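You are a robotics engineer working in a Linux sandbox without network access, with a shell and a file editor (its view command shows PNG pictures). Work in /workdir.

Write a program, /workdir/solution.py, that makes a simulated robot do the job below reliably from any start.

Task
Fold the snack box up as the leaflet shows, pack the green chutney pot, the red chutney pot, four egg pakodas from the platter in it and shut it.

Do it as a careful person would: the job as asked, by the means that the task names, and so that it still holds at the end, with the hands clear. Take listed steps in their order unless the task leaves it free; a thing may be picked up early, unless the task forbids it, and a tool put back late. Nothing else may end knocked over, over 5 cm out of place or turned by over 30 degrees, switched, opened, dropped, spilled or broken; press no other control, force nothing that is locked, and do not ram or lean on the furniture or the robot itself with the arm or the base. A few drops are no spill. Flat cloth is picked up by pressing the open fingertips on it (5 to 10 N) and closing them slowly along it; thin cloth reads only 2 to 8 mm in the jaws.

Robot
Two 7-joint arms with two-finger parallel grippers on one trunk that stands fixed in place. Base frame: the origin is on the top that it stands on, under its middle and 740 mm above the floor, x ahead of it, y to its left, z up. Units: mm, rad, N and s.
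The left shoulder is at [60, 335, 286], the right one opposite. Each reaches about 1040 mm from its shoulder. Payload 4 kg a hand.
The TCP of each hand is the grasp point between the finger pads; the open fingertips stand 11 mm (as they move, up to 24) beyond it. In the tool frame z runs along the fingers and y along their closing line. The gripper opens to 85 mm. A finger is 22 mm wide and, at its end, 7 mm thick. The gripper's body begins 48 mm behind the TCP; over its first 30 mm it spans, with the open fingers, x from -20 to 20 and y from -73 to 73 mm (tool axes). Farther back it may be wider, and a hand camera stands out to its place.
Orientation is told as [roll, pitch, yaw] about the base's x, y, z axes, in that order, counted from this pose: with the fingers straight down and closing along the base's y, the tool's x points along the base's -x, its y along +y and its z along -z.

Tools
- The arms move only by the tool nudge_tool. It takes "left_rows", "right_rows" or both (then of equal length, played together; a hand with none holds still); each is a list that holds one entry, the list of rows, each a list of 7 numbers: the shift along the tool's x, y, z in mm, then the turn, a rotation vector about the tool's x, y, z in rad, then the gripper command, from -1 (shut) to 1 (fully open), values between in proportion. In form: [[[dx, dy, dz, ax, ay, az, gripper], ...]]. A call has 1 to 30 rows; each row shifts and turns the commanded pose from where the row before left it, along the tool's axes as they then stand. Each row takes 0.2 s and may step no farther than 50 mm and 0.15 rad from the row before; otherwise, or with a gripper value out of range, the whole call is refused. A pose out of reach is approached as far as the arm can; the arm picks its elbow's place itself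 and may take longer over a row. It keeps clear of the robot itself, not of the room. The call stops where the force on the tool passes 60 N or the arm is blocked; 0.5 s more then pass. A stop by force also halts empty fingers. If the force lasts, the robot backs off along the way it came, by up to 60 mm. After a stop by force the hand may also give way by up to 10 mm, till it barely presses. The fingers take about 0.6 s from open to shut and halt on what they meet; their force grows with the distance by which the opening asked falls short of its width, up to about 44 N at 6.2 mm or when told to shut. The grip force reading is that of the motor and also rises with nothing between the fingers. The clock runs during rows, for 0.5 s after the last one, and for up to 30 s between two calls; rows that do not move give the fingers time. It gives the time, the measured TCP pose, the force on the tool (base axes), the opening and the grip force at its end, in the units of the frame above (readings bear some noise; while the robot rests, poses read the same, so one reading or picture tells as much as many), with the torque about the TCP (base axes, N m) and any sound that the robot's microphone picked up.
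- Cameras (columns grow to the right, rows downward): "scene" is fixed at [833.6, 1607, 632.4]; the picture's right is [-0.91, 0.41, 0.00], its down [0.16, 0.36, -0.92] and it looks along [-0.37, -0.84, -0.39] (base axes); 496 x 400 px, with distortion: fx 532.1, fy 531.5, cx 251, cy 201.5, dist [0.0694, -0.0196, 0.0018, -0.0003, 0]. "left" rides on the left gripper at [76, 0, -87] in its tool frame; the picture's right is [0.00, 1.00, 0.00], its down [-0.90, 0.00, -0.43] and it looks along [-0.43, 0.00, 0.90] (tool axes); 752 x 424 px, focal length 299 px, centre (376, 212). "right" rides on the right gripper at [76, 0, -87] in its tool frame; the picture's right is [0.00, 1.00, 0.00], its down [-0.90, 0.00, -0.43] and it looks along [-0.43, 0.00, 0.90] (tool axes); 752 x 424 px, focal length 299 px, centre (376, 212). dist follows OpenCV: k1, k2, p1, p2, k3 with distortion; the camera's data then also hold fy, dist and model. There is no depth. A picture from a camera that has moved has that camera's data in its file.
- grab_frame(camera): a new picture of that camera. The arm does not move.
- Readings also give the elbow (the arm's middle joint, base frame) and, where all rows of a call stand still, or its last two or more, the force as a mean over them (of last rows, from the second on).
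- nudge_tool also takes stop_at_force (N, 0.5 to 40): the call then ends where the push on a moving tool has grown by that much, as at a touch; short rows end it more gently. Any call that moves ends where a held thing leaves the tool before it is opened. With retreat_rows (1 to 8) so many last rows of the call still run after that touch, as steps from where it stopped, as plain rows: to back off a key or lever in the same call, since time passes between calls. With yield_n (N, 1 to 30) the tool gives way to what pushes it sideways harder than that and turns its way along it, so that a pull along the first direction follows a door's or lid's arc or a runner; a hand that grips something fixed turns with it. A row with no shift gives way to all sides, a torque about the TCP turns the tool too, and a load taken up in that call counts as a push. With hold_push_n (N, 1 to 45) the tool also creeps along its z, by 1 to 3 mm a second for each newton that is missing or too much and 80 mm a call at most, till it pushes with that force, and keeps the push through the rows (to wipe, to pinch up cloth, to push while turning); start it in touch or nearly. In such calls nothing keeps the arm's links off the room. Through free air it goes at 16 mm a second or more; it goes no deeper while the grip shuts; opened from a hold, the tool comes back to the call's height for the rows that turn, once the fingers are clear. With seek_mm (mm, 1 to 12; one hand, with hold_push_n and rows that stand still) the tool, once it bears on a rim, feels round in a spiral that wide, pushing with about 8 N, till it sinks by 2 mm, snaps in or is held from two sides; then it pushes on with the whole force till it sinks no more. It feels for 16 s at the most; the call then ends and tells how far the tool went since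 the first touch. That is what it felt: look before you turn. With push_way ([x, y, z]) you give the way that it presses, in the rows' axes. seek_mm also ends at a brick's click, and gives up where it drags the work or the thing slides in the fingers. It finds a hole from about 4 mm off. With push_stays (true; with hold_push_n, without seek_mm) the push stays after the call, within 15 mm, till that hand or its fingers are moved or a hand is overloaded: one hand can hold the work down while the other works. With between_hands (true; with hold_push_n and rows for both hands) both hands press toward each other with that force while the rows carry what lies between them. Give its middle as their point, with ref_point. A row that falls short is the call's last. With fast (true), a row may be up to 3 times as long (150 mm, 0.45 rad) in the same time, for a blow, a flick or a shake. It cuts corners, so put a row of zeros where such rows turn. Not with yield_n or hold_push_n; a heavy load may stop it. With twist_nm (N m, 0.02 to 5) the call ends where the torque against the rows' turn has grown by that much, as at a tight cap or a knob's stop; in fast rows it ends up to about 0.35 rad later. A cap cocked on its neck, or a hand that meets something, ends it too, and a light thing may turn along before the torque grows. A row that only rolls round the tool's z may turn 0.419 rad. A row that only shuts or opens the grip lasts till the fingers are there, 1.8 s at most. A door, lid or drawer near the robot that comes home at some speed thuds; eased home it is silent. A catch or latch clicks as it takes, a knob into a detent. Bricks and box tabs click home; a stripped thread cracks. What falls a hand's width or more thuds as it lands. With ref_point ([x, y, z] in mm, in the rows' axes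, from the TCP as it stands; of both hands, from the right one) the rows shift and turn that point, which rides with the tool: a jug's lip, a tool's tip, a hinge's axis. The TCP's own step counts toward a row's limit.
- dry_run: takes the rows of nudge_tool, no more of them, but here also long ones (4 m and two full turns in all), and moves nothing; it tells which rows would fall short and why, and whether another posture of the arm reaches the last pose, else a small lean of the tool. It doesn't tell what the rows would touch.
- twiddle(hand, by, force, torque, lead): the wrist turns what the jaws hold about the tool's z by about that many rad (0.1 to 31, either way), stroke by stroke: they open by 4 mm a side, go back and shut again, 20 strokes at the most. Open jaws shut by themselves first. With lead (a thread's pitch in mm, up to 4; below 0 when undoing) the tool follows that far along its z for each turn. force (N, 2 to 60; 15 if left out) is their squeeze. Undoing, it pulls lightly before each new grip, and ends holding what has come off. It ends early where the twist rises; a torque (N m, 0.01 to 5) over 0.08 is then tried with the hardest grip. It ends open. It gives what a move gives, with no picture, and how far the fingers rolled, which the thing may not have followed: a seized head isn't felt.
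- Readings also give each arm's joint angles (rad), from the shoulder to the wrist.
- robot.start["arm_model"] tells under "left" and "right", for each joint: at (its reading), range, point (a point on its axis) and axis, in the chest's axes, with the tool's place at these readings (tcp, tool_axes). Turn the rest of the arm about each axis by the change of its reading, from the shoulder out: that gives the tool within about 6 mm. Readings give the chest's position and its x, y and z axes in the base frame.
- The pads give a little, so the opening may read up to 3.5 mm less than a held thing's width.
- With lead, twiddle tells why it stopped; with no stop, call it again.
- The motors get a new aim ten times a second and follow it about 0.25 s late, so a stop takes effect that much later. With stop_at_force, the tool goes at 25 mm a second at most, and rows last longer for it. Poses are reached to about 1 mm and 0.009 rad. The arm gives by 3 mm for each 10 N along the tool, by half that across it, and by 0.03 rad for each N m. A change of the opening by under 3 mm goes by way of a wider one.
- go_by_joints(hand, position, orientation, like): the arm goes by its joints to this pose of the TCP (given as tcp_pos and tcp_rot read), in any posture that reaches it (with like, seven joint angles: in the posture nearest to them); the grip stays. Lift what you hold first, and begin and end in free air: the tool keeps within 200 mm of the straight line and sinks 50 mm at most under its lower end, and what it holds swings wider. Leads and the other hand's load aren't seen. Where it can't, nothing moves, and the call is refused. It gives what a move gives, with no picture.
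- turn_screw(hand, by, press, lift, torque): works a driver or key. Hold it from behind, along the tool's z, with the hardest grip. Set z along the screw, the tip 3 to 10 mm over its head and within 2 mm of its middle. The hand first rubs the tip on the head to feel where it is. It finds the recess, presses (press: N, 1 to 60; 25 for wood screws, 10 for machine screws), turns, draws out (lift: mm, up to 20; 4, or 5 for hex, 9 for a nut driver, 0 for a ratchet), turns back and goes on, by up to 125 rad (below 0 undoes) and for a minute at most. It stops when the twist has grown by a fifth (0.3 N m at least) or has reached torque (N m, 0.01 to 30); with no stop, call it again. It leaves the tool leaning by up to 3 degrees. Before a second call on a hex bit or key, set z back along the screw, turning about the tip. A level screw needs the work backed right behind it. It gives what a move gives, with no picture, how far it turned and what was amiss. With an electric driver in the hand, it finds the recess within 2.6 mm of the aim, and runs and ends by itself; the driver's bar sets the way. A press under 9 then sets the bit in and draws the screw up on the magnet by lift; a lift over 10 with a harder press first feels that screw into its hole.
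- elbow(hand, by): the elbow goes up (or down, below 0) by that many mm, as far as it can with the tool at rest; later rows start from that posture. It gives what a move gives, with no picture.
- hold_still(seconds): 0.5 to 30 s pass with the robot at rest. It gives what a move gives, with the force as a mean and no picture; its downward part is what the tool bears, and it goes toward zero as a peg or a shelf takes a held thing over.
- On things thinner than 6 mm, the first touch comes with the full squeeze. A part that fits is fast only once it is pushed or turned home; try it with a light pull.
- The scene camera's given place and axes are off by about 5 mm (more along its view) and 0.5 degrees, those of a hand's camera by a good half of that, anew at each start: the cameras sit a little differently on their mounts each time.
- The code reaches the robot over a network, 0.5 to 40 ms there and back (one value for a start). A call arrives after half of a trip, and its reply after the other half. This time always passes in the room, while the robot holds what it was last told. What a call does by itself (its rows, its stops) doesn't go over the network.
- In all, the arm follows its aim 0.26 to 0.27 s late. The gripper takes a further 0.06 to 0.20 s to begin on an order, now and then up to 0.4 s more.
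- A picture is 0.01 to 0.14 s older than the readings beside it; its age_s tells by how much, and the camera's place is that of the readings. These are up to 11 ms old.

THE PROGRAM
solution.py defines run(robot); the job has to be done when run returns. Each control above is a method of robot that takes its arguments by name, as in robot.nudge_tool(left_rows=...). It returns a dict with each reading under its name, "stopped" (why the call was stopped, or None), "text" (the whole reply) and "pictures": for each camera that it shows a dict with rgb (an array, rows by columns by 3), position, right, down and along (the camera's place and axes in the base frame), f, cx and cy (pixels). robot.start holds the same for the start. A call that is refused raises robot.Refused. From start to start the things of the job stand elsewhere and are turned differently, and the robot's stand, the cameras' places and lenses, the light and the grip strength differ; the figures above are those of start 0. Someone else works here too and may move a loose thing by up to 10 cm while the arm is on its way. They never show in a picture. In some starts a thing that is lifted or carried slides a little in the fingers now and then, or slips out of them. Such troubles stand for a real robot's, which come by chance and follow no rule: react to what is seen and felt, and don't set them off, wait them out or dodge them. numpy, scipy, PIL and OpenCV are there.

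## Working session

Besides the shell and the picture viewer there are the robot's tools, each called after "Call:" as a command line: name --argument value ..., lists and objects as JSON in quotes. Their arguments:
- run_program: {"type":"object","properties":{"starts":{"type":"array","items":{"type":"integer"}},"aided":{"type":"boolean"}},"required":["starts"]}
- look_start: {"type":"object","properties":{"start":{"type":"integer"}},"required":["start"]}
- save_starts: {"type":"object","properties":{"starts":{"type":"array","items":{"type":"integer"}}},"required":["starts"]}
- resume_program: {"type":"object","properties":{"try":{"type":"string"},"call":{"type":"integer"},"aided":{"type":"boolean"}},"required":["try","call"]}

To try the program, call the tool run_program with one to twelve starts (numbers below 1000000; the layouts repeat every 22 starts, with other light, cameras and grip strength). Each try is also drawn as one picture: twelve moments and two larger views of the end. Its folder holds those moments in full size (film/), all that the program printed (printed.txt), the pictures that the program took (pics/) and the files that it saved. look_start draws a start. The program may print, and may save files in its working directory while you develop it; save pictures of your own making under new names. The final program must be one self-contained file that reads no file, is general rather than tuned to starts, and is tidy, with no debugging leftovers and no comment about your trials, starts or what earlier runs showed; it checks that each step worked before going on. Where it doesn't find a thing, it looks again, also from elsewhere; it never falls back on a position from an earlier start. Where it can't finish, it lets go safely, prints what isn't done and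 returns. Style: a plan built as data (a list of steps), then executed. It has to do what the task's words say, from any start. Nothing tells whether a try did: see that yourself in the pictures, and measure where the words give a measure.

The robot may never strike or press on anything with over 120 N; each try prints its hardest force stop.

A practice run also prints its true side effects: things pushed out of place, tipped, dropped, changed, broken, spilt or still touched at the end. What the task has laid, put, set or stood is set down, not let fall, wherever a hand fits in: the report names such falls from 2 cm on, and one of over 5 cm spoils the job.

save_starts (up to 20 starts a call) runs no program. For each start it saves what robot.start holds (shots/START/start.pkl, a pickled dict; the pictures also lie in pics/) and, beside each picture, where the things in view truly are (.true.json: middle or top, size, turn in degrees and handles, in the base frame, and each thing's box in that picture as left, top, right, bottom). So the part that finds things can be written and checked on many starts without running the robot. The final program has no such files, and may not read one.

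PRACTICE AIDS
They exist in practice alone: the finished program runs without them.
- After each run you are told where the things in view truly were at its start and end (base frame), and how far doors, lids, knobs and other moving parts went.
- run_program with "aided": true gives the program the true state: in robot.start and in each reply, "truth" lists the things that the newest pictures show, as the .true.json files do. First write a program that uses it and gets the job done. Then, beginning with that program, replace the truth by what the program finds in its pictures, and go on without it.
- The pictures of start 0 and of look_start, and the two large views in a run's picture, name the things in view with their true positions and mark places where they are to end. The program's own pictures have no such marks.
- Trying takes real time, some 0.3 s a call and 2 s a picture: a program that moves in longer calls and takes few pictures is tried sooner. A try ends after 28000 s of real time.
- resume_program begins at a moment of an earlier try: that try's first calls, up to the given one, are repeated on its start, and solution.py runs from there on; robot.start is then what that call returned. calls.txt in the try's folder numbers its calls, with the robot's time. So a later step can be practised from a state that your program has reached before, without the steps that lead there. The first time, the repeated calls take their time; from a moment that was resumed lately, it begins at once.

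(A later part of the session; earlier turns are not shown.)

```bash
cd /workdir; ls; ls dev dev/parts; wc -l dev/parts/*.py /tmp/lid.py /tmp/pack.py; cat solution.py
```

```text
dev
pics
runs
shots
solution.py
start0
dev:
__pycache__
aid.py
angles.py
base.py
blank.png
box.png
crops.py
kin.py
leaf0.png
leaf1.png
leaf2.png
leaf3.png
leaf4.png
leaf5.png
lib.py
log.sh
ov.py
parts
s1.py
s2.py
s3.py
scenes0.png
scenes1.png
sheet.png
sheet.py
showlog.py
t1.py
t2.py
t3.py
top0.png
top1.png
v.png

dev/parts:
a_model.py
b_strokes.py
c_motion.py
d_slide.py
e_job.py
  330 dev/parts/a_model.py
  273 dev/parts/b_strokes.py
  162 dev/parts/c_motion.py
  123 dev/parts/d_slide.py
  184 dev/parts/e_job.py
  164 /tmp/lid.py
   29 /tmp/pack.py
 1265 total
exec(open('/workdir/dev/aid.py').read()); exec(open('/tmp/lid.py').read()); exec(open('/tmp/pack.py').read())
def run(robot):
    j,spy=start_job(robot,8); restore(j,'051_start8',239); a=j.arms; spy.quiet=1
    j.angles.update({'back wall':33,'lid':-2})
    items=[(663,569),(614,508),(490,610),(598,622),(540,670),(549,562)]
    for it,slot,g in zip(items,PATTERNS[90],(43,0,36,0,36,36)):
        pack(j,'left',np.r_[it,12.],slot,90,g)
    look(j,'packed',cam='left')
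    for x in spy.seen:
        if 'pot' in x['name'] or 'pakoda' in x['name']: print(x['name'],carry(np.linalg.inv(j.box),np.array([x['centre']]))[0],x['tilt'])
```

```bash
cd /workdir; cat dev/parts/a_model.py
```

```text
"""Folds the snack box, packs two chutney pots and four pakodas in it and shuts it.

Lengths are in mm and angles in degrees unless a name says otherwise. The box frame has its origin under the
middle of the box's floor, u toward the front wall, v toward the right wall and z up.
"""
import re
from dataclasses import dataclass, field, replace
from itertools import groupby, product

import cv2
import numpy as np
from scipy import ndimage, optimize, sparse
from scipy.sparse import csgraph
from scipy.spatial import ConvexHull
from scipy.spatial.transform import Rotation

HANDS = ('left', 'right')
U, V, UP = np.eye(3)


class Trouble(Exception):
    """A step could not be done."""


def other(hand):
    return 'right' if hand == 'left' else 'left'


def sin(deg):
    return np.sin(np.radians(deg))


def cos(deg):
    return np.cos(np.radians(deg))


def unit(vector):
    return np.asarray(vector, float) / np.linalg.norm(vector, axis=-1, keepdims=True)


def level(azimuth):
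    return np.array([cos(azimuth), sin(azimuth), 0.0])


def wrap(deg):
    return (deg + 180) % 360 - 180


def turn(axis, deg):
    return Rotation.from_rotvec(np.radians(deg) * unit(axis)).as_matrix()


def tool_axes(z, x):
    """The tool's axes with the fingers along z and the camera as near to the side x as can be."""
    z = unit(z)
    x = unit(x - z * (z @ x))
    return np.column_stack([x, np.cross(z, x), z])


def pose(position, axes=np.eye(3)):
    matrix = np.eye(4)
    matrix[:3, :3], matrix[:3, 3] = axes, position
    return matrix


def flat_pose(x, y, heading):
    """Poses on the table; the arguments may be arrays of one shape."""
    zero = np.zeros(np.shape(heading))
    rows = [cos(heading), -sin(heading), zero, x, sin(heading), cos(heading), zero, y, zero, zero, zero + 1, zero,
            zero, zero, zero, zero + 1]
    return np.stack(rows, -1).reshape(*zero.shape, 4, 4)


def flat_place(matrix):
    return np.array([matrix[0, 3], matrix[1, 3], heading_of(matrix)])


def heading_of(matrix):
    return np.degrees(np.arctan2(matrix[1, 0], matrix[0, 0]))


def shifted(matrix, shift):
    return pose(shift) @ matrix


def carry(matrix, points):
    """Points [..., n, 3] given in the frames matrix [..., 4, 4], told in the outer frame."""
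    return points @ np.swapaxes(matrix[..., :3, :3], -1, -2) + matrix[..., None, :3, 3]


# ---------------------------------------------------------------- the blank

CARD = 3.2


@dataclass(frozen=True)
class Panel:
    parent: str
    hinge: np.ndarray       # middle of the crease, on the flat blank
    out: np.ndarray         # the way from the crease across the panel
    width: float
    outline: np.ndarray     # corners at half the card's thickness


def make_panels():
    def panel(parent, hinge, out, outline):
        outline = np.array([[u, v, CARD / 2] for u, v in outline])
        hinge = np.array([*hinge, CARD / 2])
        return Panel(parent, hinge, out, ((outline - hinge) @ out).max(), outline)

    def strip(parent, start, end, half_start, half_end):
        corners = [(start, -half_start), (end, -half_end), (end, half_end), (start, half_start)]
        return panel(parent, (start, 0), np.sign(end - start) * U, corners)

    panels = {'floor': strip('', -91.4, 91.4, 86.5, 86.5),
              'front wall': strip('floor', 91.4, 144.5, 86.5, 86.5),
              'wall top': strip('front wall', 144.5, 151.3, 82.5, 82.5),
              'inner wall': strip('wall top', 151.3, 201, 82, 80.5),
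              'back wall': strip('floor', -91.4, -145, 86.5, 86.5),
              'lid': strip('back wall', -145, -317, 81.5, 81.5),
              'lid flap': strip('lid', -317, -362, 75, 66)}
    wall = [(-88, 86.5), (88, 86.5), (88, 139.5), (-88, 139.5)]
    ear = [(88, 88.5), (147, 88.5), (147, 128), (128, 137.5), (88, 137.5)]
    wing = [(-151, 81.5), (-155, 95), (-165, 108), (-180, 119), (-200, 126.5), (-293, 126.5), (-310, 81.5)]
    for side, sv in (('left', -1), ('right', 1)):
        panels[f'{side} wall'] = panel('floor', (0, 86.5 * sv), sv * V, [(u, v * sv) for u, v in wall])
        panels[f'{side} wing'] = panel('lid', (-246, 81.5 * sv), sv * V, [(u, v * sv) for u, v in wing])
        for end, su in (('front', 1), ('back', -1)):
            corners = [(u * su, v * sv) for u, v in ear]
            panels[f'{side} {end} ear'] = panel(f'{side} wall', (88 * su, 113 * sv), su * U, corners)
    return panels


PANELS = make_panels()


def panel_frames(angles):
    """For each panel, the move that takes it from the flat blank to where the crease angles put it."""
    frames = {'floor': np.eye(4)}
    for name, panel in PANELS.items():
        if panel.parent:
            axes = turn(np.cross(panel.out, UP), angles.get(name, 0))
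            frames[name] = frames[panel.parent] @ pose(panel.hinge - axes @ panel.hinge, axes)
    return frames


def family(name):
    """A panel and all that hang on it."""
    return {name}.union(*(family(child) for child, panel in PANELS.items() if panel.parent == name))


def card_gap(centres, radii, angles, skip=()):
    """The least gap between spheres [..., n] in the box frame and the panels that stand off the table."""
    gap = np.full(centres.shape[:-2], 99.0)
    for name, frame in panel_frames(angles).items():
        outline = PANELS[name].outline
        if name not in skip and carry(frame, outline)[:, 2].max() > 8:
            local = carry(np.linalg.inv(frame), centres)
            distance = np.linalg.norm(local - np.clip(local, outline.min(0), outline.max(0)), axis=-1)
            gap = np.minimum(gap, (distance - radii).min(-1) - CARD / 2)
    return gap


def card_points(angles, names=PANELS, step=22):
    """Points along the edges and the middle lines of panels, in the box frame."""
    points, frames = [], panel_frames(angles)
    for name in names:
        corners = carry(frames[name], PANELS[name].outline)
        lines = list(zip(corners, np.roll(corners, -1, 0)))
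        if PANELS[name].width > 100:
            lines += [(corners[0], corners[2]), (corners[1], corners[3])]
        points += [np.linspace(start, end, int(np.linalg.norm(end - start) / step) + 1, endpoint=False)
                   for start, end in lines]
    return np.vstack(points)


# ---------------------------------------------------------------- the robot

SHOULDER = {'left': np.array([60.0, 330, 286]), 'right': np.array([60.0, -330, 286])}
JOINT_SIGNS = {'left': np.array([-1, 1, 1, 1, 1, 1, 1]), 'right': np.array([1, 1, -1, 1, -1, 1, -1])}
ELBOW_SWIVEL = {'left': 0.0, 'right': 0.0}     # how far each arm keeps its elbow from the top
UPPER_ARM, FOREARM, WRIST = 420.8, 314.4, 309.5
FULL_OPENING = 85.0
FINGER_HALF_WIDTH, FINGER_THICKNESS = 11.0, 7.0
GIVE_ALONG, GIVE_ACROSS = 0.3, 0.62     # mm that the fingertip gives for each newton
HALF_TURN = np.diag([-1.0, -1, 1])
ARM_RADII = np.array([58.0, 58, 62, 52, 52])
HAND_RADII = np.array([11.0, 13, 18, 22, 20] * 2 + [42, 42, 30, 22, 48, 46, 58])
STAND = np.array([[x, y, z, r] for x, y, z, r in
                  [(0, 0, 25, 52), (42, 0, 60, 36), (-60, 0, 60, 42), (-130, 0, 860, 85)]
                  + [(-0.22 * z, 0, z, 38) for z in range(120, 800, 60)]
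                  + [(60, y, z, 50) for y in (-330, 330) for z in (20, 70, 120, 170)]
                  + [(60, y, z, 66) for y in (-330, 330) for z in (230, 286)]], float)


def fingertip(opening):
    """How far the fingertips stand beyond the TCP."""
    return np.sqrt(57.06 ** 2 - (opening / 2 - 6.5) ** 2) - 33.36


def hand_spheres(opening):
    """Centres, in the tool frame, of the spheres of HAND_RADII: fingers, body, camera and wrist."""
    half, tip = opening / 2, fingertip(opening)
    finger = [(half + 3, tip - 11), (half + 6, tip - 32), (half + 17, tip - 52), (40 + half / 4, -66),
              (half / 2 + 8, -38)]
    return np.array([(0, side * y, z) for side in (-1, 1) for y, z in finger]
                    + [(0, 0, -85), (0, 0, -125), (78, 0, -97), (48, 0, -122), (0, 0, -178), (0, 0, -240),
                       (0, 0, -WRIST)], float)


def yaw_pitch(yaw, pitch):
    cy, sy, cp, sp = np.cos(yaw), np.sin(yaw), np.cos(pitch), np.sin(pitch)
    rows = [cy * cp, -sy, cy * sp, sy * cp, cy, sy * sp, -sp, 0 * sp, cp]
    return np.stack(rows, -1).reshape(*np.shape(yaw), 3, 3)


def arm_plane(hand, swing, rise):
    """Axes with z from the shoulder to the wrist and the elbow toward -x."""
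    return yaw_pitch(swing, np.pi / 2 - rise) @ turn(UP, ELBOW_SWIVEL[hand])


def elbow_angles(span):
    """The angles (rad) that the upper arm and the forearm make with the line from shoulder to wrist."""
    span = np.clip(span, 120, UPPER_ARM + FOREARM - 0.1)
    return (np.arccos((span ** 2 + UPPER_ARM ** 2 - FOREARM ** 2) / (2 * span * UPPER_ARM)),
            np.arccos((span ** 2 + FOREARM ** 2 - UPPER_ARM ** 2) / (2 * span * FOREARM)))


def posture_for(hand, tool):
    """The wrist's swing, rise and span from the shoulder and its three joint angles (rad, mm) at the tool poses,
    and the room in mm that is left to the arm's limits."""
    wrist = tool[..., :3, 3] - WRIST * tool[..., :3, 2] - SHOULDER[hand]
    span, out = np.linalg.norm(wrist, axis=-1), np.linalg.norm(wrist[..., :2], axis=-1)
    swing, rise = np.arctan2(wrist[..., 1], wrist[..., 0]), np.arctan2(wrist[..., 2], out)
    forearm = arm_plane(hand, swing, rise) @ yaw_pitch(0 * span, elbow_angles(span)[1])
    rest = np.swapaxes(forearm, -1, -2) @ tool[..., :3, :3] @ HALF_TURN
    twist = np.arctan2(rest[..., 1, 2], rest[..., 0, 2])
    bend = np.arccos(np.clip(rest[..., 2, 2], -1, 1))
    roll = np.arctan2(rest[..., 2, 1], -rest[..., 2, 0])
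    spare = np.min([2.9 - abs(swing), 2.5 - abs(twist), bend - 0.15, 2.0 - bend, 2.9 - abs(roll)], 0)
    room = np.min([span - 250, 726 - span, out - 200, 150 * spare], 0)
    return np.stack([swing, rise, span, twist, bend, roll], -1), room


def tool_for(hand, posture):
    swing, rise, span, twist, bend, roll = np.moveaxis(posture, -1, 0)
    plane = arm_plane(hand, swing, rise)
    forearm = plane @ yaw_pitch(0 * span, elbow_angles(span)[1])
    axes = forearm @ yaw_pitch(twist, bend) @ yaw_pitch(roll, 0 * roll) @ HALF_TURN
    tool = np.zeros((*np.shape(swing), 4, 4))
    tool[..., :3, :3], tool[..., 3, 3] = axes, 1
    tool[..., :3, 3] = SHOULDER[hand] + span[..., None] * plane[..., 2] + WRIST * axes[..., 2]
    return tool


def arm_spheres(hand, posture):
    """Centres of the spheres of ARM_RADII, along the upper arm and the forearm."""
    plane, span = arm_plane(hand, posture[..., 0], posture[..., 1]), posture[..., 2:3]
    angle = elbow_angles(span)[0]
    elbow = UPPER_ARM * (np.cos(angle) * plane[..., 2] - np.sin(angle) * plane[..., 0])
    forearm = span * plane[..., 2] - elbow
    return SHOULDER[hand] + np.stack([0.36 * elbow, 0.68 * elbow, elbow, elbow + 0.35 * forearm,
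                                      elbow + 0.68 * forearm], -2)


def sphere_gap(first, first_radii, second, second_radii):
    """The least gap between two sets of spheres [..., n, 3] and [..., m, 3]."""
    squares = ((first ** 2).sum(-1)[..., :, None] + (second ** 2).sum(-1)[..., None, :]
               - 2 * first @ np.swapaxes(second, -1, -2))
    return (np.sqrt(np.maximum(squares, 0)) - np.reshape(first_radii, (-1, 1)) - second_radii).min((-1, -2))


# ---------------------------------------------------------------- the things around the box

PLATTER = np.array([82.5, 125.0, 12.0])     # half width, half length, height
FOOD_HEIGHT = 27.0
LEAFLET = np.array([210.0, 96.5, 265.0])    # half length, half depth, height; its face leans back by 30 degrees
MAP_SPAN, MAP_STEP = 1200, 4
HEADROOM = 745.0                            # shelves may hang this low on the leaflet's side of the table


@dataclass
class Room:
    leaflet: np.ndarray
    platter: np.ndarray
    table: np.ndarray           # half planes that bound a part of the table known to be there
    maps: tuple = field(default=None, init=False)

    def loose_gap(self, centres, radii):
        """The least gap between spheres and the leaflet or the platter with its food."""
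        x, y, z = np.moveaxis(carry(np.linalg.inv(self.leaflet), centres), -1, 0)
        face = z * sin(30) - (y + LEAFLET[1]) * cos(30)
        section = np.max([face, y - LEAFLET[1], z - LEAFLET[2]], 0)
        ends = abs(x) - LEAFLET[0]
        leaflet = np.where((section > 0) & (ends > 0), np.hypot(section, ends), np.maximum(section, ends))
        beyond = abs(carry(np.linalg.inv(self.platter), centres)) - PLATTER - FOOD_HEIGHT * UP
        platter = np.linalg.norm(np.maximum(beyond, 0), axis=-1) + np.minimum(beyond.max(-1), 0)
        return (np.minimum(leaflet, platter) - radii).min(-1)

    def freedom(self, hand, tool, spheres):
        """The room, in mm, that an arm has at these tool poses, and the centres of all its spheres."""
        posture, room = posture_for(hand, tool)
        grip, arm = carry(tool, spheres), arm_spheres(hand, posture)
        whole, radii = np.concatenate([grip, arm], -2), np.r_[HAND_RADII, ARM_RADII]
        depth = carry(np.linalg.inv(self.leaflet), arm)[..., 1]
        overhead = np.maximum(HEADROOM - ARM_RADII - arm[..., 2], -200 - depth).min(-1)
        room = np.min([room, overhead, self.loose_gap(whole, radii) - 8,
                       sphere_gap(grip, HAND_RADII, STAND[:, :3], STAND[:, 3]) - 10], 0)
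        return room, whole

    def on_table(self, points):
        """How far the outermost of the points lies inside the known table."""
        return -(points[..., :2] @ self.table[:, :2].T + self.table[:, 2]).max((-1, -2))

    def card_room(self, places, flat, raised):
        """The least gap that points of the card have to the things on the table, with the box at each of some
        places. Card that lies flat can pass under the robot's stand."""
        if self.maps is None:
            axis = np.arange(-MAP_SPAN, MAP_SPAN + 1, MAP_STEP)
            spots = np.stack(np.meshgrid(axis, axis, [0.0], indexing='ij'), -1)
            loose = self.loose_gap(spots, 0)
            feet = STAND[STAND[:, 2] < 200]
            stand = (np.linalg.norm(spots[..., :2] - feet[:, :2], axis=-1) - feet[:, 3]).min(-1)
            self.maps = loose, np.minimum(loose, stand)
        gaps = []
        for points, clearance in zip((flat, raised), self.maps):
            cells = np.rint(carry(places, points)[..., :2] / MAP_STEP)
            cells = np.clip(cells.astype(int) + MAP_SPAN // MAP_STEP, 0, len(clearance) - 1)
            gaps.append(clearance[cells[..., 0], cells[..., 1]].min(-1, initial=99))
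        return np.minimum(*gaps)
```

```bash
cd /workdir; cat dev/parts/b_strokes.py
```

```text
# ---------------------------------------------------------------- strokes: hand paths in the box frame

STRUT_FORCE = 17.0      # push along a flat flap that lets friction lift its edge
HOLD_OPENING, PINCH_OPENING = 50.0, 32.0
HOVER = 72.0            # fingertip height that clears the standing walls


def leaning(lean, azimuth, camera):
    """Tool axes with the wrist leant toward an azimuth and the camera toward the way given."""
    return tool_axes(-cos(lean) * UP - sin(lean) * level(azimuth), camera)


def tip_reach(axes, way, opening=0.0):
    """How far the corners of the fingertips stand out from their middle along a way."""
    return FINGER_HALF_WIDTH * abs(axes[:, 0] @ way) + (opening / 2 + FINGER_THICKNESS) * abs(axes[:, 1] @ way)


def tip_pose(tip, axes, opening=0.0):
    """The tool pose that puts the middle of the fingertips at a point."""
    return pose(tip - fingertip(opening) * axes[:, 2], axes)


def give(axes, force):
    """How far beyond the fingertip's place the aim has to lie for it to push with a force."""
    along = axes[:, 2] * (axes[:, 2] @ force)
    return GIVE_ALONG * along + GIVE_ACROSS * (force - along)


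def corner_path(panel, along, axes, corners):
    """Poses that lead the shut fingers' inner lower corner through (distance from the crease, height) pairs."""
    origin = panel.hinge * [1, 1, 0] + along * np.cross(panel.out, UP)
    offset = tip_reach(axes, panel.out) * panel.out + tip_reach(axes, UP) * UP
    return np.array([tip_pose(origin + d * panel.out + z * UP + offset, axes) for d, z in corners])


def lifting_corners(width, until, force=STRUT_FORCE, step=4.0):
    """The fingers come down beside a flat flap, bear on its edge and take it up by friction."""
    corners = [(width + 7, 30), (width + 7, 10), (width + 7, -1), (width + 2, -2), (width - 0.3 * force, -3.5)]
    for angle in np.arange(0, until + 0.1, step):
        corners.append(((width - GIVE_ACROSS * force) * cos(angle),
                        (width - GIVE_ALONG * force) * sin(angle) - 0.18 * force * cos(angle)))
    return corners


def face_corner(radius, angle):
    """A point on the outer face of a flap that stands at an angle."""
    return radius * cos(angle) + CARD / 2 * sin(angle), CARD / 2 + radius * sin(angle) - CARD / 2 * cos(angle)


def folding_corners(width, start, until):
    """Lifts a flap if it lies flat, bends it over by its outer face to an angle and lets it spring back."""
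    radius = width - 12
    if start < 30:
        corners = lifting_corners(width, 48)
        corners += [(width * cos(angle) - 4, height * radius) for angle, height in ((58, 0.82), (68, 0.86), (79, 0.93))]
    else:
        outside = width * cos(min(start, 90)) + 14
        corners = [(outside, width + 8), (outside, 0.6 * width * sin(start)), (6, 0.9 * radius)]
    corners += [face_corner(radius, angle) for angle in np.linspace(90, until, 9)]
    corners += [face_corner(radius, angle) for angle in np.linspace(until, 75, 5)[1:]]
    return corners + [(radius * cos(75) + 8, HOVER)]


def front_corners():
    """Lifts the inner wall a little, then leads the whole front flap up by it and starts the crease at its top.
    The inner wall's own crease must stay the fresher of the two, or the tabs end too high to lock."""
    panel = PANELS['inner wall']
    corners = lifting_corners(panel.width, 44) + [(44, 24), (56, 18), (56, 2), (46, 2)]
    for angles in [(4, 6, 28), (11, 8, 34), (20, 10, 38)] + [(wall, 10, 42) for wall in range(31, 92, 12)] + [
            (91, top, 44) for top in (24, 38, 52, 60)]:
        frame = panel_frames(dict(zip(('front wall', 'wall top', 'inner wall'), angles)))['inner wall']
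        u, _, z = carry(frame, (panel.hinge * U + panel.width * U)[None])[0] - panel.hinge * U
        slope = max(sum(angles), 90)
        corners.append((u - 14 * cos(slope) - 4 * sin(slope), z - 14 * sin(slope)))
    return corners + [(u - panel.hinge[0], z) for u, z in ((58, 70), (85, 80), (115, 82), (140, 85), (145, 110))]


@dataclass
class Choices:
    """Ways to do one hand's part of a stroke."""
    paths: np.ndarray       # [way, moment, 4, 4]
    openings: np.ndarray    # [moment]
    costs: np.ndarray
    along: np.ndarray = None
    keys: np.ndarray = field(init=False)
    spheres: np.ndarray = field(init=False)

    def __post_init__(self):
        moments = np.unique(np.linspace(0, len(self.openings) - 1, 10).round().astype(int))
        self.keys = self.paths[:, moments]
        self.spheres = np.array([hand_spheres(opening) for opening in self.openings[moments]])

    def only(self, keep):
        return Choices(self.paths[keep], self.openings, self.costs[keep],
                       None if self.along is None else self.along[keep])

    def clear_of(self, states, skip=()):
        """The ways that keep the hand off the standing panels."""
        centres = carry(self.keys, self.spheres)
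        gap = np.min([card_gap(centres, HAND_RADII, angles, skip).min(-1) for angles in states], 0)
        return self.only((gap > 3) & ((centres[..., 10:, 2] - HAND_RADII[10:]).min((-1, -2)) > 12))


def flap_choices(name, corners, places):
    """The shut fingers work on a flap with their narrow side; the hand may lean along the crease only."""
    panel = PANELS[name]
    crease = np.cross(panel.out, UP)
    paths, costs, spots = [], [], []
    for along, lean, side in product(places, (0, -12, 12, -24, 24, -34, 34), (1, -1)):
        axes = tool_axes(-cos(lean) * UP - sin(lean) * crease, side * panel.out)
        paths.append(corner_path(panel, along, axes, corners))
        costs.append(0.15 * abs(lean) + 0.03 * abs(along))
        spots.append(panel.hinge @ crease + along)
    return Choices(np.array(paths), np.zeros(len(corners)), np.array(costs), np.array(spots))


def ear_choices(name, angles, until, upright):
    """The fingers pinch an ear and turn it in. They keep its wall at the angle upright meanwhile, since the
    ear's lower edge would jam on the card below if the wall leant inward."""
    wall, start = PANELS[name].parent, angles.get(name, 0)
    su, sv = np.sign(PANELS[name].hinge[:2])
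    #           wall angle, ear angle, rise, opening
    moments = [(angles[wall], start, rise, opening) for rise, opening in ((40, 36), (15, 36), (0, 36), (0, 36), (0, 0),
                                                                          (0, 0), (0, 0))]
    moments += [(upright, angle, 0, 0) for angle in np.linspace(start, until, int(until - start) // 8 + 2)]
    moments += [(upright, until - 25, 0, 0), (89, until - 50, 0, 0), (89, 80, 0, 0), (89, 80, 0, 24), (89, 80, 12, 24),
                (89, 80, 42, 24)]
    frames = [shifted(panel_frames({wall: tilt, name: angle})[name], rise * UP) for tilt, angle, rise, _ in moments]
    paths, costs = [], []
    for lean, side in product((0, -12, 12, -24, 24), (1, -1)):
        axes = tool_axes(-cos(lean) * sv * V - sin(lean) * U, side * U)
        paths.append(frames @ tip_pose([122 * su, 128 * sv, CARD / 2] + 12 * axes[:, 2], axes))
        costs.append(0.25 * abs(lean))
    return Choices(np.array(paths), np.array([moment[3] for moment in moments], float), np.array(costs))


def roll_choices():
    """The inner finger takes the front wall upright and rolls the inner wall down over the ears, while the outer
    one backs the front wall. Tilted inward, the fingers lift the tabs over the floor as they shut."""
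    #          u and z of the inner fingertip, opening, tilt
    moments = [(150, 72, 42, 0), (130, 72, 42, 0), (110, 73, 42, 0), (90, 73, 42, 0), (74, 70, 42, 0), (64, 64, 42, 0),
               (59, 56, 42, 0), (55, 46, 42, 3), (54, 35, 44, 6), (55, 26, 44, 9), (58, 18, 44, 12), (62, 14, 44, 15),
               (62, 14, 44, 15), (62, 14, 44, 15), (68, 16, 35, 15), (75, 19, 27, 15), (83, 21, 19, 15), (92, 24, 0, 15),
               (92, 24, 0, 15), (92, 24, 0, 15)]
    paths, costs = [], []
    for v, lean, side in product((0, -25, 25, -48, 48), (0, -12, 12, -24, 24), (1, -1)):
        axes = tool_axes(-cos(lean) * UP - sin(lean) * V, side * V)
        paths.append([tip_pose([u, v, z + tip_reach(axes, UP)] + turn(-V, tilt) @ U * opening / 2,
                               turn(-V, tilt) @ axes, opening) for u, z, opening, tilt in moments])
        costs.append(0.2 * abs(lean) + 0.03 * abs(v))
    return Choices(np.array(paths), np.array([moment[2] for moment in moments], float), np.array(costs))


def sliding_grips(angles, depth):
    """Ways to pinch one of the standing walls from above, to slide the box by it."""
    spots = [([u, 86.5 * sv, 54.6], U) for side, sv in (('left', -1), ('right', 1)) for u in (-42, 42)
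             if angles.get(f'{side} wall', 0) > 80]
    if angles.get('wall top', 0) > 80:
        spots += [([88, v, 56.5], V) for v in (-40, 40)]
    paths, costs = [], []
    for (spot, along), lean, side in product(spots, (0, -24, 24), (1, -1)):
        axes = tool_axes(-cos(lean) * UP - sin(lean) * along, side * along)
        paths.append([tip_pose(spot + rise * UP + depth * axes[:, 2], axes) for rise in (depth + 18, 0)])
        costs.append(0.15 * abs(lean))
    ways = Choices(np.array(paths), np.array([PINCH_OPENING] * 2), np.array(costs))
    return ways.clear_of([angles], {'left wall', 'right wall', *family('front wall')})


def holding_choices(name='floor'):
    """Both fingertips press a panel on the table."""
    outline = PANELS[name].outline
    middle, half = outline.mean(0), np.ptp(outline, axis=0) / 2
    stances = [leaning(0, 0, level(camera)) for camera in range(0, 360, 45)]
    stances += [leaning(lean, azimuth, side * level(azimuth))
                for lean, azimuth, side in product((15, 28), range(0, 360, 30), (1, -1))]
    paths, costs = [], []
    for du, dv, axes in product((-54, -27, 0, 27, 54), (-50, -25, 0, 25, 50), stances):
        if all(abs(d) + tip_reach(axes, way, HOLD_OPENING) < half @ way - 9 for d, way in ((du, U), (dv, V))):
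            tip = middle + [du, dv, CARD / 2 + tip_reach(axes, UP)]
            paths.append([tip_pose(tip, axes, HOLD_OPENING)])
            costs.append(0.15 * np.degrees(np.arccos(min(1, -axes[2, 2]))))
    return Choices(np.array(paths), np.array([HOLD_OPENING]), np.array(costs))


# ---------------------------------------------------------------- who does a stroke, and how

ENOUGH_ROOM = 22.0
BODY_RADII = np.r_[HAND_RADII, ARM_RADII]


@dataclass
class Pick:
    score: float
    room: float
    hand: str
    work: int
    hold: int = None


class Stroke:
    """One hand's work on the box, with the other hand holding a panel down if one is named."""

    def __init__(self, work, hold=None, force=0.0, line=None, peak=None, dwell=0.0, hands=HANDS, rest=None,
                 sweep=np.zeros((0, 3)), support=PANELS['floor'].outline * 0.7):
        """sweep are points of the card that need free room, support those that need the table under them."""
        self.work, self.hold, self.force, self.peak, self.dwell, self.hands = work, hold, force, peak, dwell, hands
        self.sweep, self.support = sweep, support
        if hold:
            self.shared = slice(rest, None)
            worker = carry(self.work.keys, self.work.spheres)[:, self.shared, 3:]
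            holder = carry(self.hold.keys, self.hold.spheres)[:, 0, 3:]
            radii = HAND_RADII[3:]
            self.apart = np.array([sphere_gap(way.reshape(-1, 3), np.tile(radii, len(way)), holder, radii)
                                   for way in worker]) - 8
            self.costs = self.work.costs[:, None] + self.hold.costs
            if line is not None:
                tips = carry(hold.keys[:, 0], fingertip(hold.openings[0]) * UP[None])[:, 0]
                offset = abs(self.work.along[:, None] - tips @ line)
                self.apart = np.where(offset < 32, self.apart, -99)
                self.costs = self.costs + 0.15 * offset

    def card_room(self, room, places):
        return np.minimum(room.card_room(places, self.sweep[:0], self.sweep) - 4,
                          room.on_table(carry(places, self.support)))

    def promise(self, room, places):
        """A quick upper bound on the score at many places, from the wrists' reach alone."""
        def reach(hand, ways):
            wrists = ways.keys[..., :3, 3] - WRIST * ways.keys[..., :3, 2]
            shoulders = carry(np.linalg.inv(places), SHOULDER[hand][None])[:, 0]
            spans = np.sqrt((wrists ** 2).sum(-1)[..., None] - 2 * wrists @ shoulders.T + (shoulders ** 2).sum(-1))
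            free = np.minimum(np.minimum(spans - 250, 726 - spans).min(1), ENOUGH_ROOM)
            return (free - ways.costs[:, None]).max(0, initial=-999)

        scores = [reach(hand, self.work) + (reach(other(hand), self.hold) - ENOUGH_ROOM if self.hold else 0)
                  for hand in self.hands]
        return np.max(scores, 0) + 3 * np.minimum(self.card_room(room, places), 0)

    def best(self, room, place, extra=None, beat=-np.inf):
        """The best choice of hands and stances with the box at a place, if its score beats the one given.
        extra(hand, tools) adds a cost for getting to the first poses."""
        found = None
        if self.card_room(room, place) < 0:
            return None
        for hand in self.hands:
            tools = place @ self.work.keys
            free, body = room.freedom(hand, tools, self.work.spheres)
            free = np.minimum(free.min(-1), ENOUGH_ROOM)
            costs = extra(hand, tools[:, 0]) if extra else 0 * free
            if (free - self.work.costs - costs).max(initial=-np.inf) <= beat:
                continue
            if self.hold is None:
                scores = free - self.work.costs - costs
                work = int(scores.argmax())
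                found, beat = Pick(scores[work], free[work], hand, work), scores[work]
                continue
            tools = place @ self.hold.keys
            hold_free, hold_body = room.freedom(other(hand), tools, self.hold.spheres)
            costs = self.costs + costs[:, None] + (extra(other(hand), tools[:, 0]) if extra else 0)
            free = np.minimum(np.minimum(free[:, None], hold_free.min(-1)), self.apart)
            scores = free - costs + 3 * np.minimum(free, 0)
            order = np.argsort(-scores, axis=None)[:400]
            for work, hold in zip(*np.unravel_index(order, scores.shape)):
                if scores[work, hold] <= beat:
                    break
                gap = min(free[work, hold],
                          sphere_gap(body[work, self.shared], BODY_RADII, hold_body[hold, 0], BODY_RADII).min() - 8)
                score = gap - costs[work, hold] + 3 * min(gap, 0)
                if score > beat:
                    found, beat = Pick(score, gap, hand, work, hold), score
        return found
```

```bash
cd /workdir; cat dev/parts/c_motion.py dev/parts/d_slide.py
```

```text
# ---------------------------------------------------------------- moving the arms

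DOWN_POSE = np.diag([-1.0, 1, -1])


class Arms:
    """Sends rows to the robot and keeps track of what each hand was last told."""

    def __init__(self, robot):
        self.robot = robot
        self.reading = dict(robot.start)
        self.aim = {hand: self.tool(hand) for hand in HANDS}
        self.opening = {hand: min(self.reading[f'{hand}_opening'], FULL_OPENING) for hand in HANDS}
        self.pressing = {}

    def tool(self, hand):
        axes = Rotation.from_euler('xyz', self.reading[f'{hand}_tcp_rot']).as_matrix() @ DOWN_POSE
        return pose(self.reading[f'{hand}_tcp_pos'], axes)

    def force(self, hand):
        return np.array(self.reading[f'{hand}_ft_force'])

    def width(self, hand):
        return self.reading[f'{hand}_opening']

    def note(self, reply):
        self.reading.update(reply)
        return reply

    def play(self, paths, openings=None, stride=40.0, swing=0.14, carrying=False, **options):
        """Leads the hands through equally many poses each; returns why the robot stopped, if it did. Card that
        comes off the fingers ends the move only if something is being carried."""
        count = len(next(iter(paths.values())))
        openings = {hand: np.broadcast_to((openings or {}).get(hand, self.opening[hand]), count) for hand in paths}
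        moment, hitches = 0, 0
        while moment < count:
            rows, aims, moments = self.make_rows(paths, openings, moment, stride, swing)
            reply = self.note(self.robot.nudge_tool(**{f'{hand}_rows': [rows[hand]] for hand in paths}, **options))
            stopped = reply['stopped']
            for hand in paths:
                self.aim[hand] = self.tool(hand) if stopped else aims[hand]
                self.opening[hand] = (rows[hand][-1][6] + 1) / 2 * FULL_OPENING
            if not stopped:
                moment = moments[-1]
            elif 'left the tool' in stopped and not carrying and hitches < 6:
                moment, hitches = moments[int(re.search(r'row (\d+)', stopped).group(1)) - 1], hitches + 1
            else:
                return stopped
        return None

    def make_rows(self, paths, openings, moment, stride, swing):
        """One call's rows from a moment of the paths on, the aims they end at and the moment due at each row."""
        rows, aims, moments = {hand: [] for hand in paths}, {hand: self.aim[hand] for hand in paths}, [moment]
        while moment < len(next(iter(paths.values()))) and len(moments) <= 30:
            steps = {hand: np.linalg.inv(aims[hand]) @ path[moment] for hand, path in paths.items()}
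            turns = {hand: Rotation.from_matrix(step[:3, :3]).as_rotvec() for hand, step in steps.items()}
            parts = 1 + int(max(max(np.linalg.norm(steps[hand][:3, 3]) / stride, np.linalg.norm(turns[hand]) / swing)
                                for hand in paths))
            for hand in paths:
                shift, twist = steps[hand][:3, 3] / parts, turns[hand] / parts
                grip = float(2 * openings[hand][moment] / FULL_OPENING - 1)
                rows[hand].append([*shift.tolist(), *twist.tolist(), grip])
                aims[hand] = aims[hand] @ pose(shift, Rotation.from_rotvec(twist).as_matrix())
            moment += parts == 1
            moments.append(moment)
        return rows, aims, moments

    def follow(self, paths, openings=None, **options):
        stopped = self.play(paths, openings, **options)
        if stopped:
            raise Trouble(f'the arm stopped: {stopped}')

    def press(self, hand, force):
        """Presses straight down and keeps the push up till the hand is moved."""
        axes = self.tool(hand)[:3, :3]
        row = [0.0] * 6 + [2 * self.opening[hand] / FULL_OPENING - 1]
        self.note(self.robot.nudge_tool(**{f'{hand}_rows': [[row] * 5]}, hold_push_n=float(force), push_stays=True,
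                                        push_way=(axes.T @ unit(give(axes, -UP))).tolist()))

    def wait(self, seconds):
        self.note(self.robot.hold_still(seconds=float(seconds)))

    def settle(self):
        """Takes the poses that free hands have reached as their aims."""
        for hand in HANDS:
            if hand not in self.pressing:
                self.aim[hand] = self.tool(hand)

    def raise_elbow(self, hand, tool):
        """Goes to a pose by the joints, into the elbow-up posture that the planning assumes. An upper arm that
        starts bent backward stays so, since it might meet a shelf on its way through the upright."""
        now = self.reading[f'{hand}_joint angles']
        backward = now[1] < 0
        ELBOW_SWIVEL[hand] = 78.0 * np.sign(now[2]) * JOINT_SIGNS[hand][2] * -1 if backward else 0.0
        posture = posture_for(hand, tool)[0]
        elbow = arm_spheres(hand, posture)[2] - SHOULDER[hand]
        swing, lift = np.arctan2(elbow[1], elbow[0]), np.arccos(elbow[2] / UPPER_ARM)
        like = np.r_[swing, lift, 0, sum(elbow_angles(posture[2])), posture[3:]] * JOINT_SIGNS[hand]
        if backward:
            like[:3] = like[0] + np.copysign(np.pi, now[0]), -lift, np.copysign(1.75, now[2])
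        angles = Rotation.from_matrix(tool[:3, :3] @ DOWN_POSE).as_euler('xyz')
        self.note(self.robot.go_by_joints(hand=hand, position=tool[:3, 3].tolist(), orientation=angles.tolist(),
                                          like=like.tolist()))
        self.settle()


def travel_time(hand, start, tools):
    """A rough time in s from one pose to others."""
    change = abs(posture_for(hand, tools)[0] - posture_for(hand, start)[0])
    return (change * [2, 2, 0.004, 1, 1, 0.8]).max(-1)


def plan_route(room, box, angles, starts, goals, openings, rng):
    """Paths for both hands from their starts to their goals that keep clear of everything."""
    to_box = np.linalg.inv(box)
    moving = [hand for hand in HANDS if hand in goals]

    def gaps(tools):
        bodies, found = [], []
        for hand in HANDS:
            free, body = room.freedom(hand, tools[hand], hand_spheres(openings[hand]))
            bodies.append(body)
            if hand in moving:
                found += [free, card_gap(carry(to_box, body), BODY_RADII, angles) - 4,
                          (body[..., 2] - BODY_RADII).min(-1) - 20]
        return np.array([*found, sphere_gap(bodies[0], BODY_RADII, bodies[1], BODY_RADII) - 8])

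    def through(stations):
        tools = {hand: [] for hand in HANDS}
        for start, end in zip(stations, stations[1:]):
            ends = {hand: posture_for(hand, np.array([start[hand], end[hand]]))[0] for hand in HANDS}
            count = int(max(max(travel_time(hand, start[hand], end[hand]) / 0.2,
                                np.linalg.norm(end[hand][:3, 3] - start[hand][:3, 3]) / 55) for hand in HANDS)) + 1
            for hand in HANDS:
                tools[hand] += list(tool_for(hand, np.linspace(*ends[hand], 2 * count + 1)[1:]))
        return {hand: np.array(path) for hand, path in tools.items()}

    goals = {**starts, **goals}
    needed = np.minimum(gaps({hand: np.array([starts[hand], goals[hand]]) for hand in HANDS}).min(-1) - 3, 0)
    routes = []
    for attempt in range(400):
        if routes and attempt > routes[0][0] + 12:
            break
        size = min(attempt / 40, 1) + 0.3
        stations = [starts]
        offsets = {hand: size * np.r_[rng.normal(0, 80, 2), rng.uniform(0, 200)] for hand in moving}
        for part in [(), (0.5,), (0, 1)][0 if attempt == 0 else 1 + attempt % 2]:
            station = dict(starts)
            for hand in moving:
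                ends = posture_for(hand, np.array([starts[hand], goals[hand]]))[0]
                station[hand] = shifted(tool_for(hand, ends[0] + part * (ends[1] - ends[0])), offsets[hand])
            stations.append(station)
        tools = through([*stations, goals])
        if (gaps(tools).min(-1) >= needed).all():
            routes.append((attempt, {hand: tools[hand][1::2] for hand in moving}))
            if attempt == 0:
                break
    if not routes:
        raise Trouble('no free way for the hands')
    return min((route for _, route in routes), key=lambda route: len(route[moving[0]]))


# ---------------------------------------------------------------- sliding the box to a better place

CELL = np.array([20.0, 20.0, 6.0])      # x, y and heading
CELL_RANGE = np.array([19, 19, 35])
CELL_COST = np.array([0.25, 0.25, 0.3])
GRIP_COST = 7.0


class Slides:
    """The places to which the box can be slid from where it is, with what it costs and the way there."""

    def __init__(self, room, box, angles, depth):
        self.room, self.grips = room, sliding_grips(angles, depth)
        points = card_points(angles)
        raised = (points[:, 2] > 6) | (abs(points[:, :2]) < 92).all(1)
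        self.flat, self.raised = points[~raised], points[raised]
        self.weight = np.array([[-20, -30, 0], [-20, 30, 0], [-20 if angles.get('back wall') else -100, 0, 0]])
        self.slack = min(0, self.card_gap(box) - 1)

        cells = np.stack(np.meshgrid(*(np.arange(-n, n + 1) for n in CELL_RANGE), indexing='ij'), -1)
        coords = flat_place(box) + cells * CELL
        near = room.on_table(flat_pose(*np.moveaxis(coords, -1, 0))[..., None, :3, 3]) > -60
        gaps = np.full(near.shape, -99.0)
        gaps[near] = np.concatenate([self.card_gap(flat_pose(*part.T))
                                     for part in np.array_split(coords[near], 40)])
        free = gaps > self.slack
        self.coords, self.gaps = coords[free], gaps[free]
        self.places = flat_pose(*self.coords.T)
        count = len(self.coords)
        index = np.full(np.add(free.shape, 1), -1)
        index[:-1, :-1, :-1][free] = np.arange(count)
        stands = room.on_table(carry(self.places, self.weight)) > 10
        stands[index[tuple(CELL_RANGE)]] = True

        self.holds = list(product(HANDS, range(len(self.grips.costs))))
        edges = []
        for layer, (hand, grip) in enumerate(self.holds, 1):
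            spare = self.hand_room(hand, grip, self.places)
            held = np.r_[spare > 0, False]
            toll = 1 + np.clip(1 - np.minimum(spare, self.gaps) / 15, 0, 1) * 4
            for axis in range(3):
                beside = np.roll(index, -1, axis)[:-1, :-1, :-1][free]
                nodes = np.flatnonzero(held[:-1] & held[beside])
                edges.append([layer * count + nodes, layer * count + beside[nodes],
                              CELL_COST[axis] * np.maximum(toll[nodes], toll[beside[nodes]])])
            nodes = np.flatnonzero(held[:-1] & stands)
            edges.append([nodes, layer * count + nodes, (GRIP_COST + self.grips.costs[grip]) / 2 + 0 * nodes])
        starts, ends, costs = (np.concatenate(part) for part in zip(*edges))
        graph = sparse.csr_matrix((costs, (starts, ends)), shape=[count * (len(self.holds) + 1)] * 2)
        costs, self.previous = csgraph.dijkstra(graph, False, index[tuple(CELL_RANGE)], True)
        self.costs = costs[:count]

    def card_gap(self, places):
        return self.room.card_room(places, self.flat, self.raised) - 9

    def hand_room(self, hand, grip, places):
        tools = places @ self.grips.keys[grip, -1]
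        spans = np.linalg.norm(tools[:, :3, 3] - WRIST * tools[:, :3, 2] - SHOULDER[hand], axis=-1)
        spare = np.minimum(spans - 250, 726 - spans)
        spare[spare > 0] = self.room.freedom(hand, tools[spare > 0], self.grips.spheres[-1])[0]
        return spare - 3

    def best_for(self, strokes, tries=260):
        """The place that suits the first stroke, and the ones after it as well as can be."""
        nodes = np.flatnonzero(np.isfinite(self.costs) & (self.gaps > 0))
        nodes = nodes[strokes[0].promise(self.room, self.places[nodes]) > -12] if len(nodes) else nodes
        if not len(nodes):
            return None

        def worth(scores):
            return scores[0] + sum(0.7 ** n * np.maximum(score, -25) for n, score in enumerate(scores[1:], 1))

        bounds = worth([stroke.promise(self.room, self.places[nodes]) for stroke in strokes])
        bounds -= 0.3 * self.costs[nodes]
        found, beat = None, -np.inf
        for _ in range(tries):
            at = bounds.argmax()
            if bounds[at] <= beat + 2:
                break
            node, scores = nodes[at], []
            for stroke in strokes:
                pick = stroke.best(self.room, self.places[node])
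                scores.append(pick.score if pick and pick.room > 0 else -99)
                if scores[0] == -99:
                    break
            value = worth(scores) - 0.3 * self.costs[node]
            if scores[0] > -99 and value > beat:
                found, beat = node, value
            apart = np.linalg.norm((self.coords[nodes] - self.coords[node]) / CELL * [1, 1, 0.6], axis=1)
            bounds -= np.clip(bounds[at] - value, 0, 30) * 0.6 * np.exp(-(apart / 2) ** 2)
            bounds[at] = -np.inf
        return found

    def legs_to(self, node):
        """For each grip on the way to a place: the hand, the grip's poses and the places that the box passes."""
        chain = [node]
        while self.previous[chain[-1]] >= 0:
            chain.append(self.previous[chain[-1]])
        legs = []
        for layer, states in groupby(chain[::-1], lambda state: state // len(self.coords)):
            nodes = np.array(list(states)) % len(self.coords)
            if layer:
                hand, grip = self.holds[layer - 1]
                legs.append((hand, self.grips.paths[grip], self.straighten(hand, grip, self.coords[nodes])))
        return legs

    def straighten(self, hand, grip, corners):
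        def line(start, end):
            return np.linspace(start, end, int(np.abs((end - start) / CELL).max() * 2) + 2)[1:]

        def spare(coords):
            places = flat_pose(*coords.T)
            return min(self.card_gap(places).min(), self.hand_room(hand, grip, places).min(), 12)

        way, at = [corners[:1]], 0
        while at < len(corners) - 1:
            to = next((to for to in range(len(corners) - 1, at + 1, -1)
                       if spare(line(corners[at], corners[to])) > spare(corners[at:to + 1]) - 3), at + 1)
            way.append(line(corners[at], corners[to]))
            at = to
        return flat_pose(*np.vstack(way).T)
```

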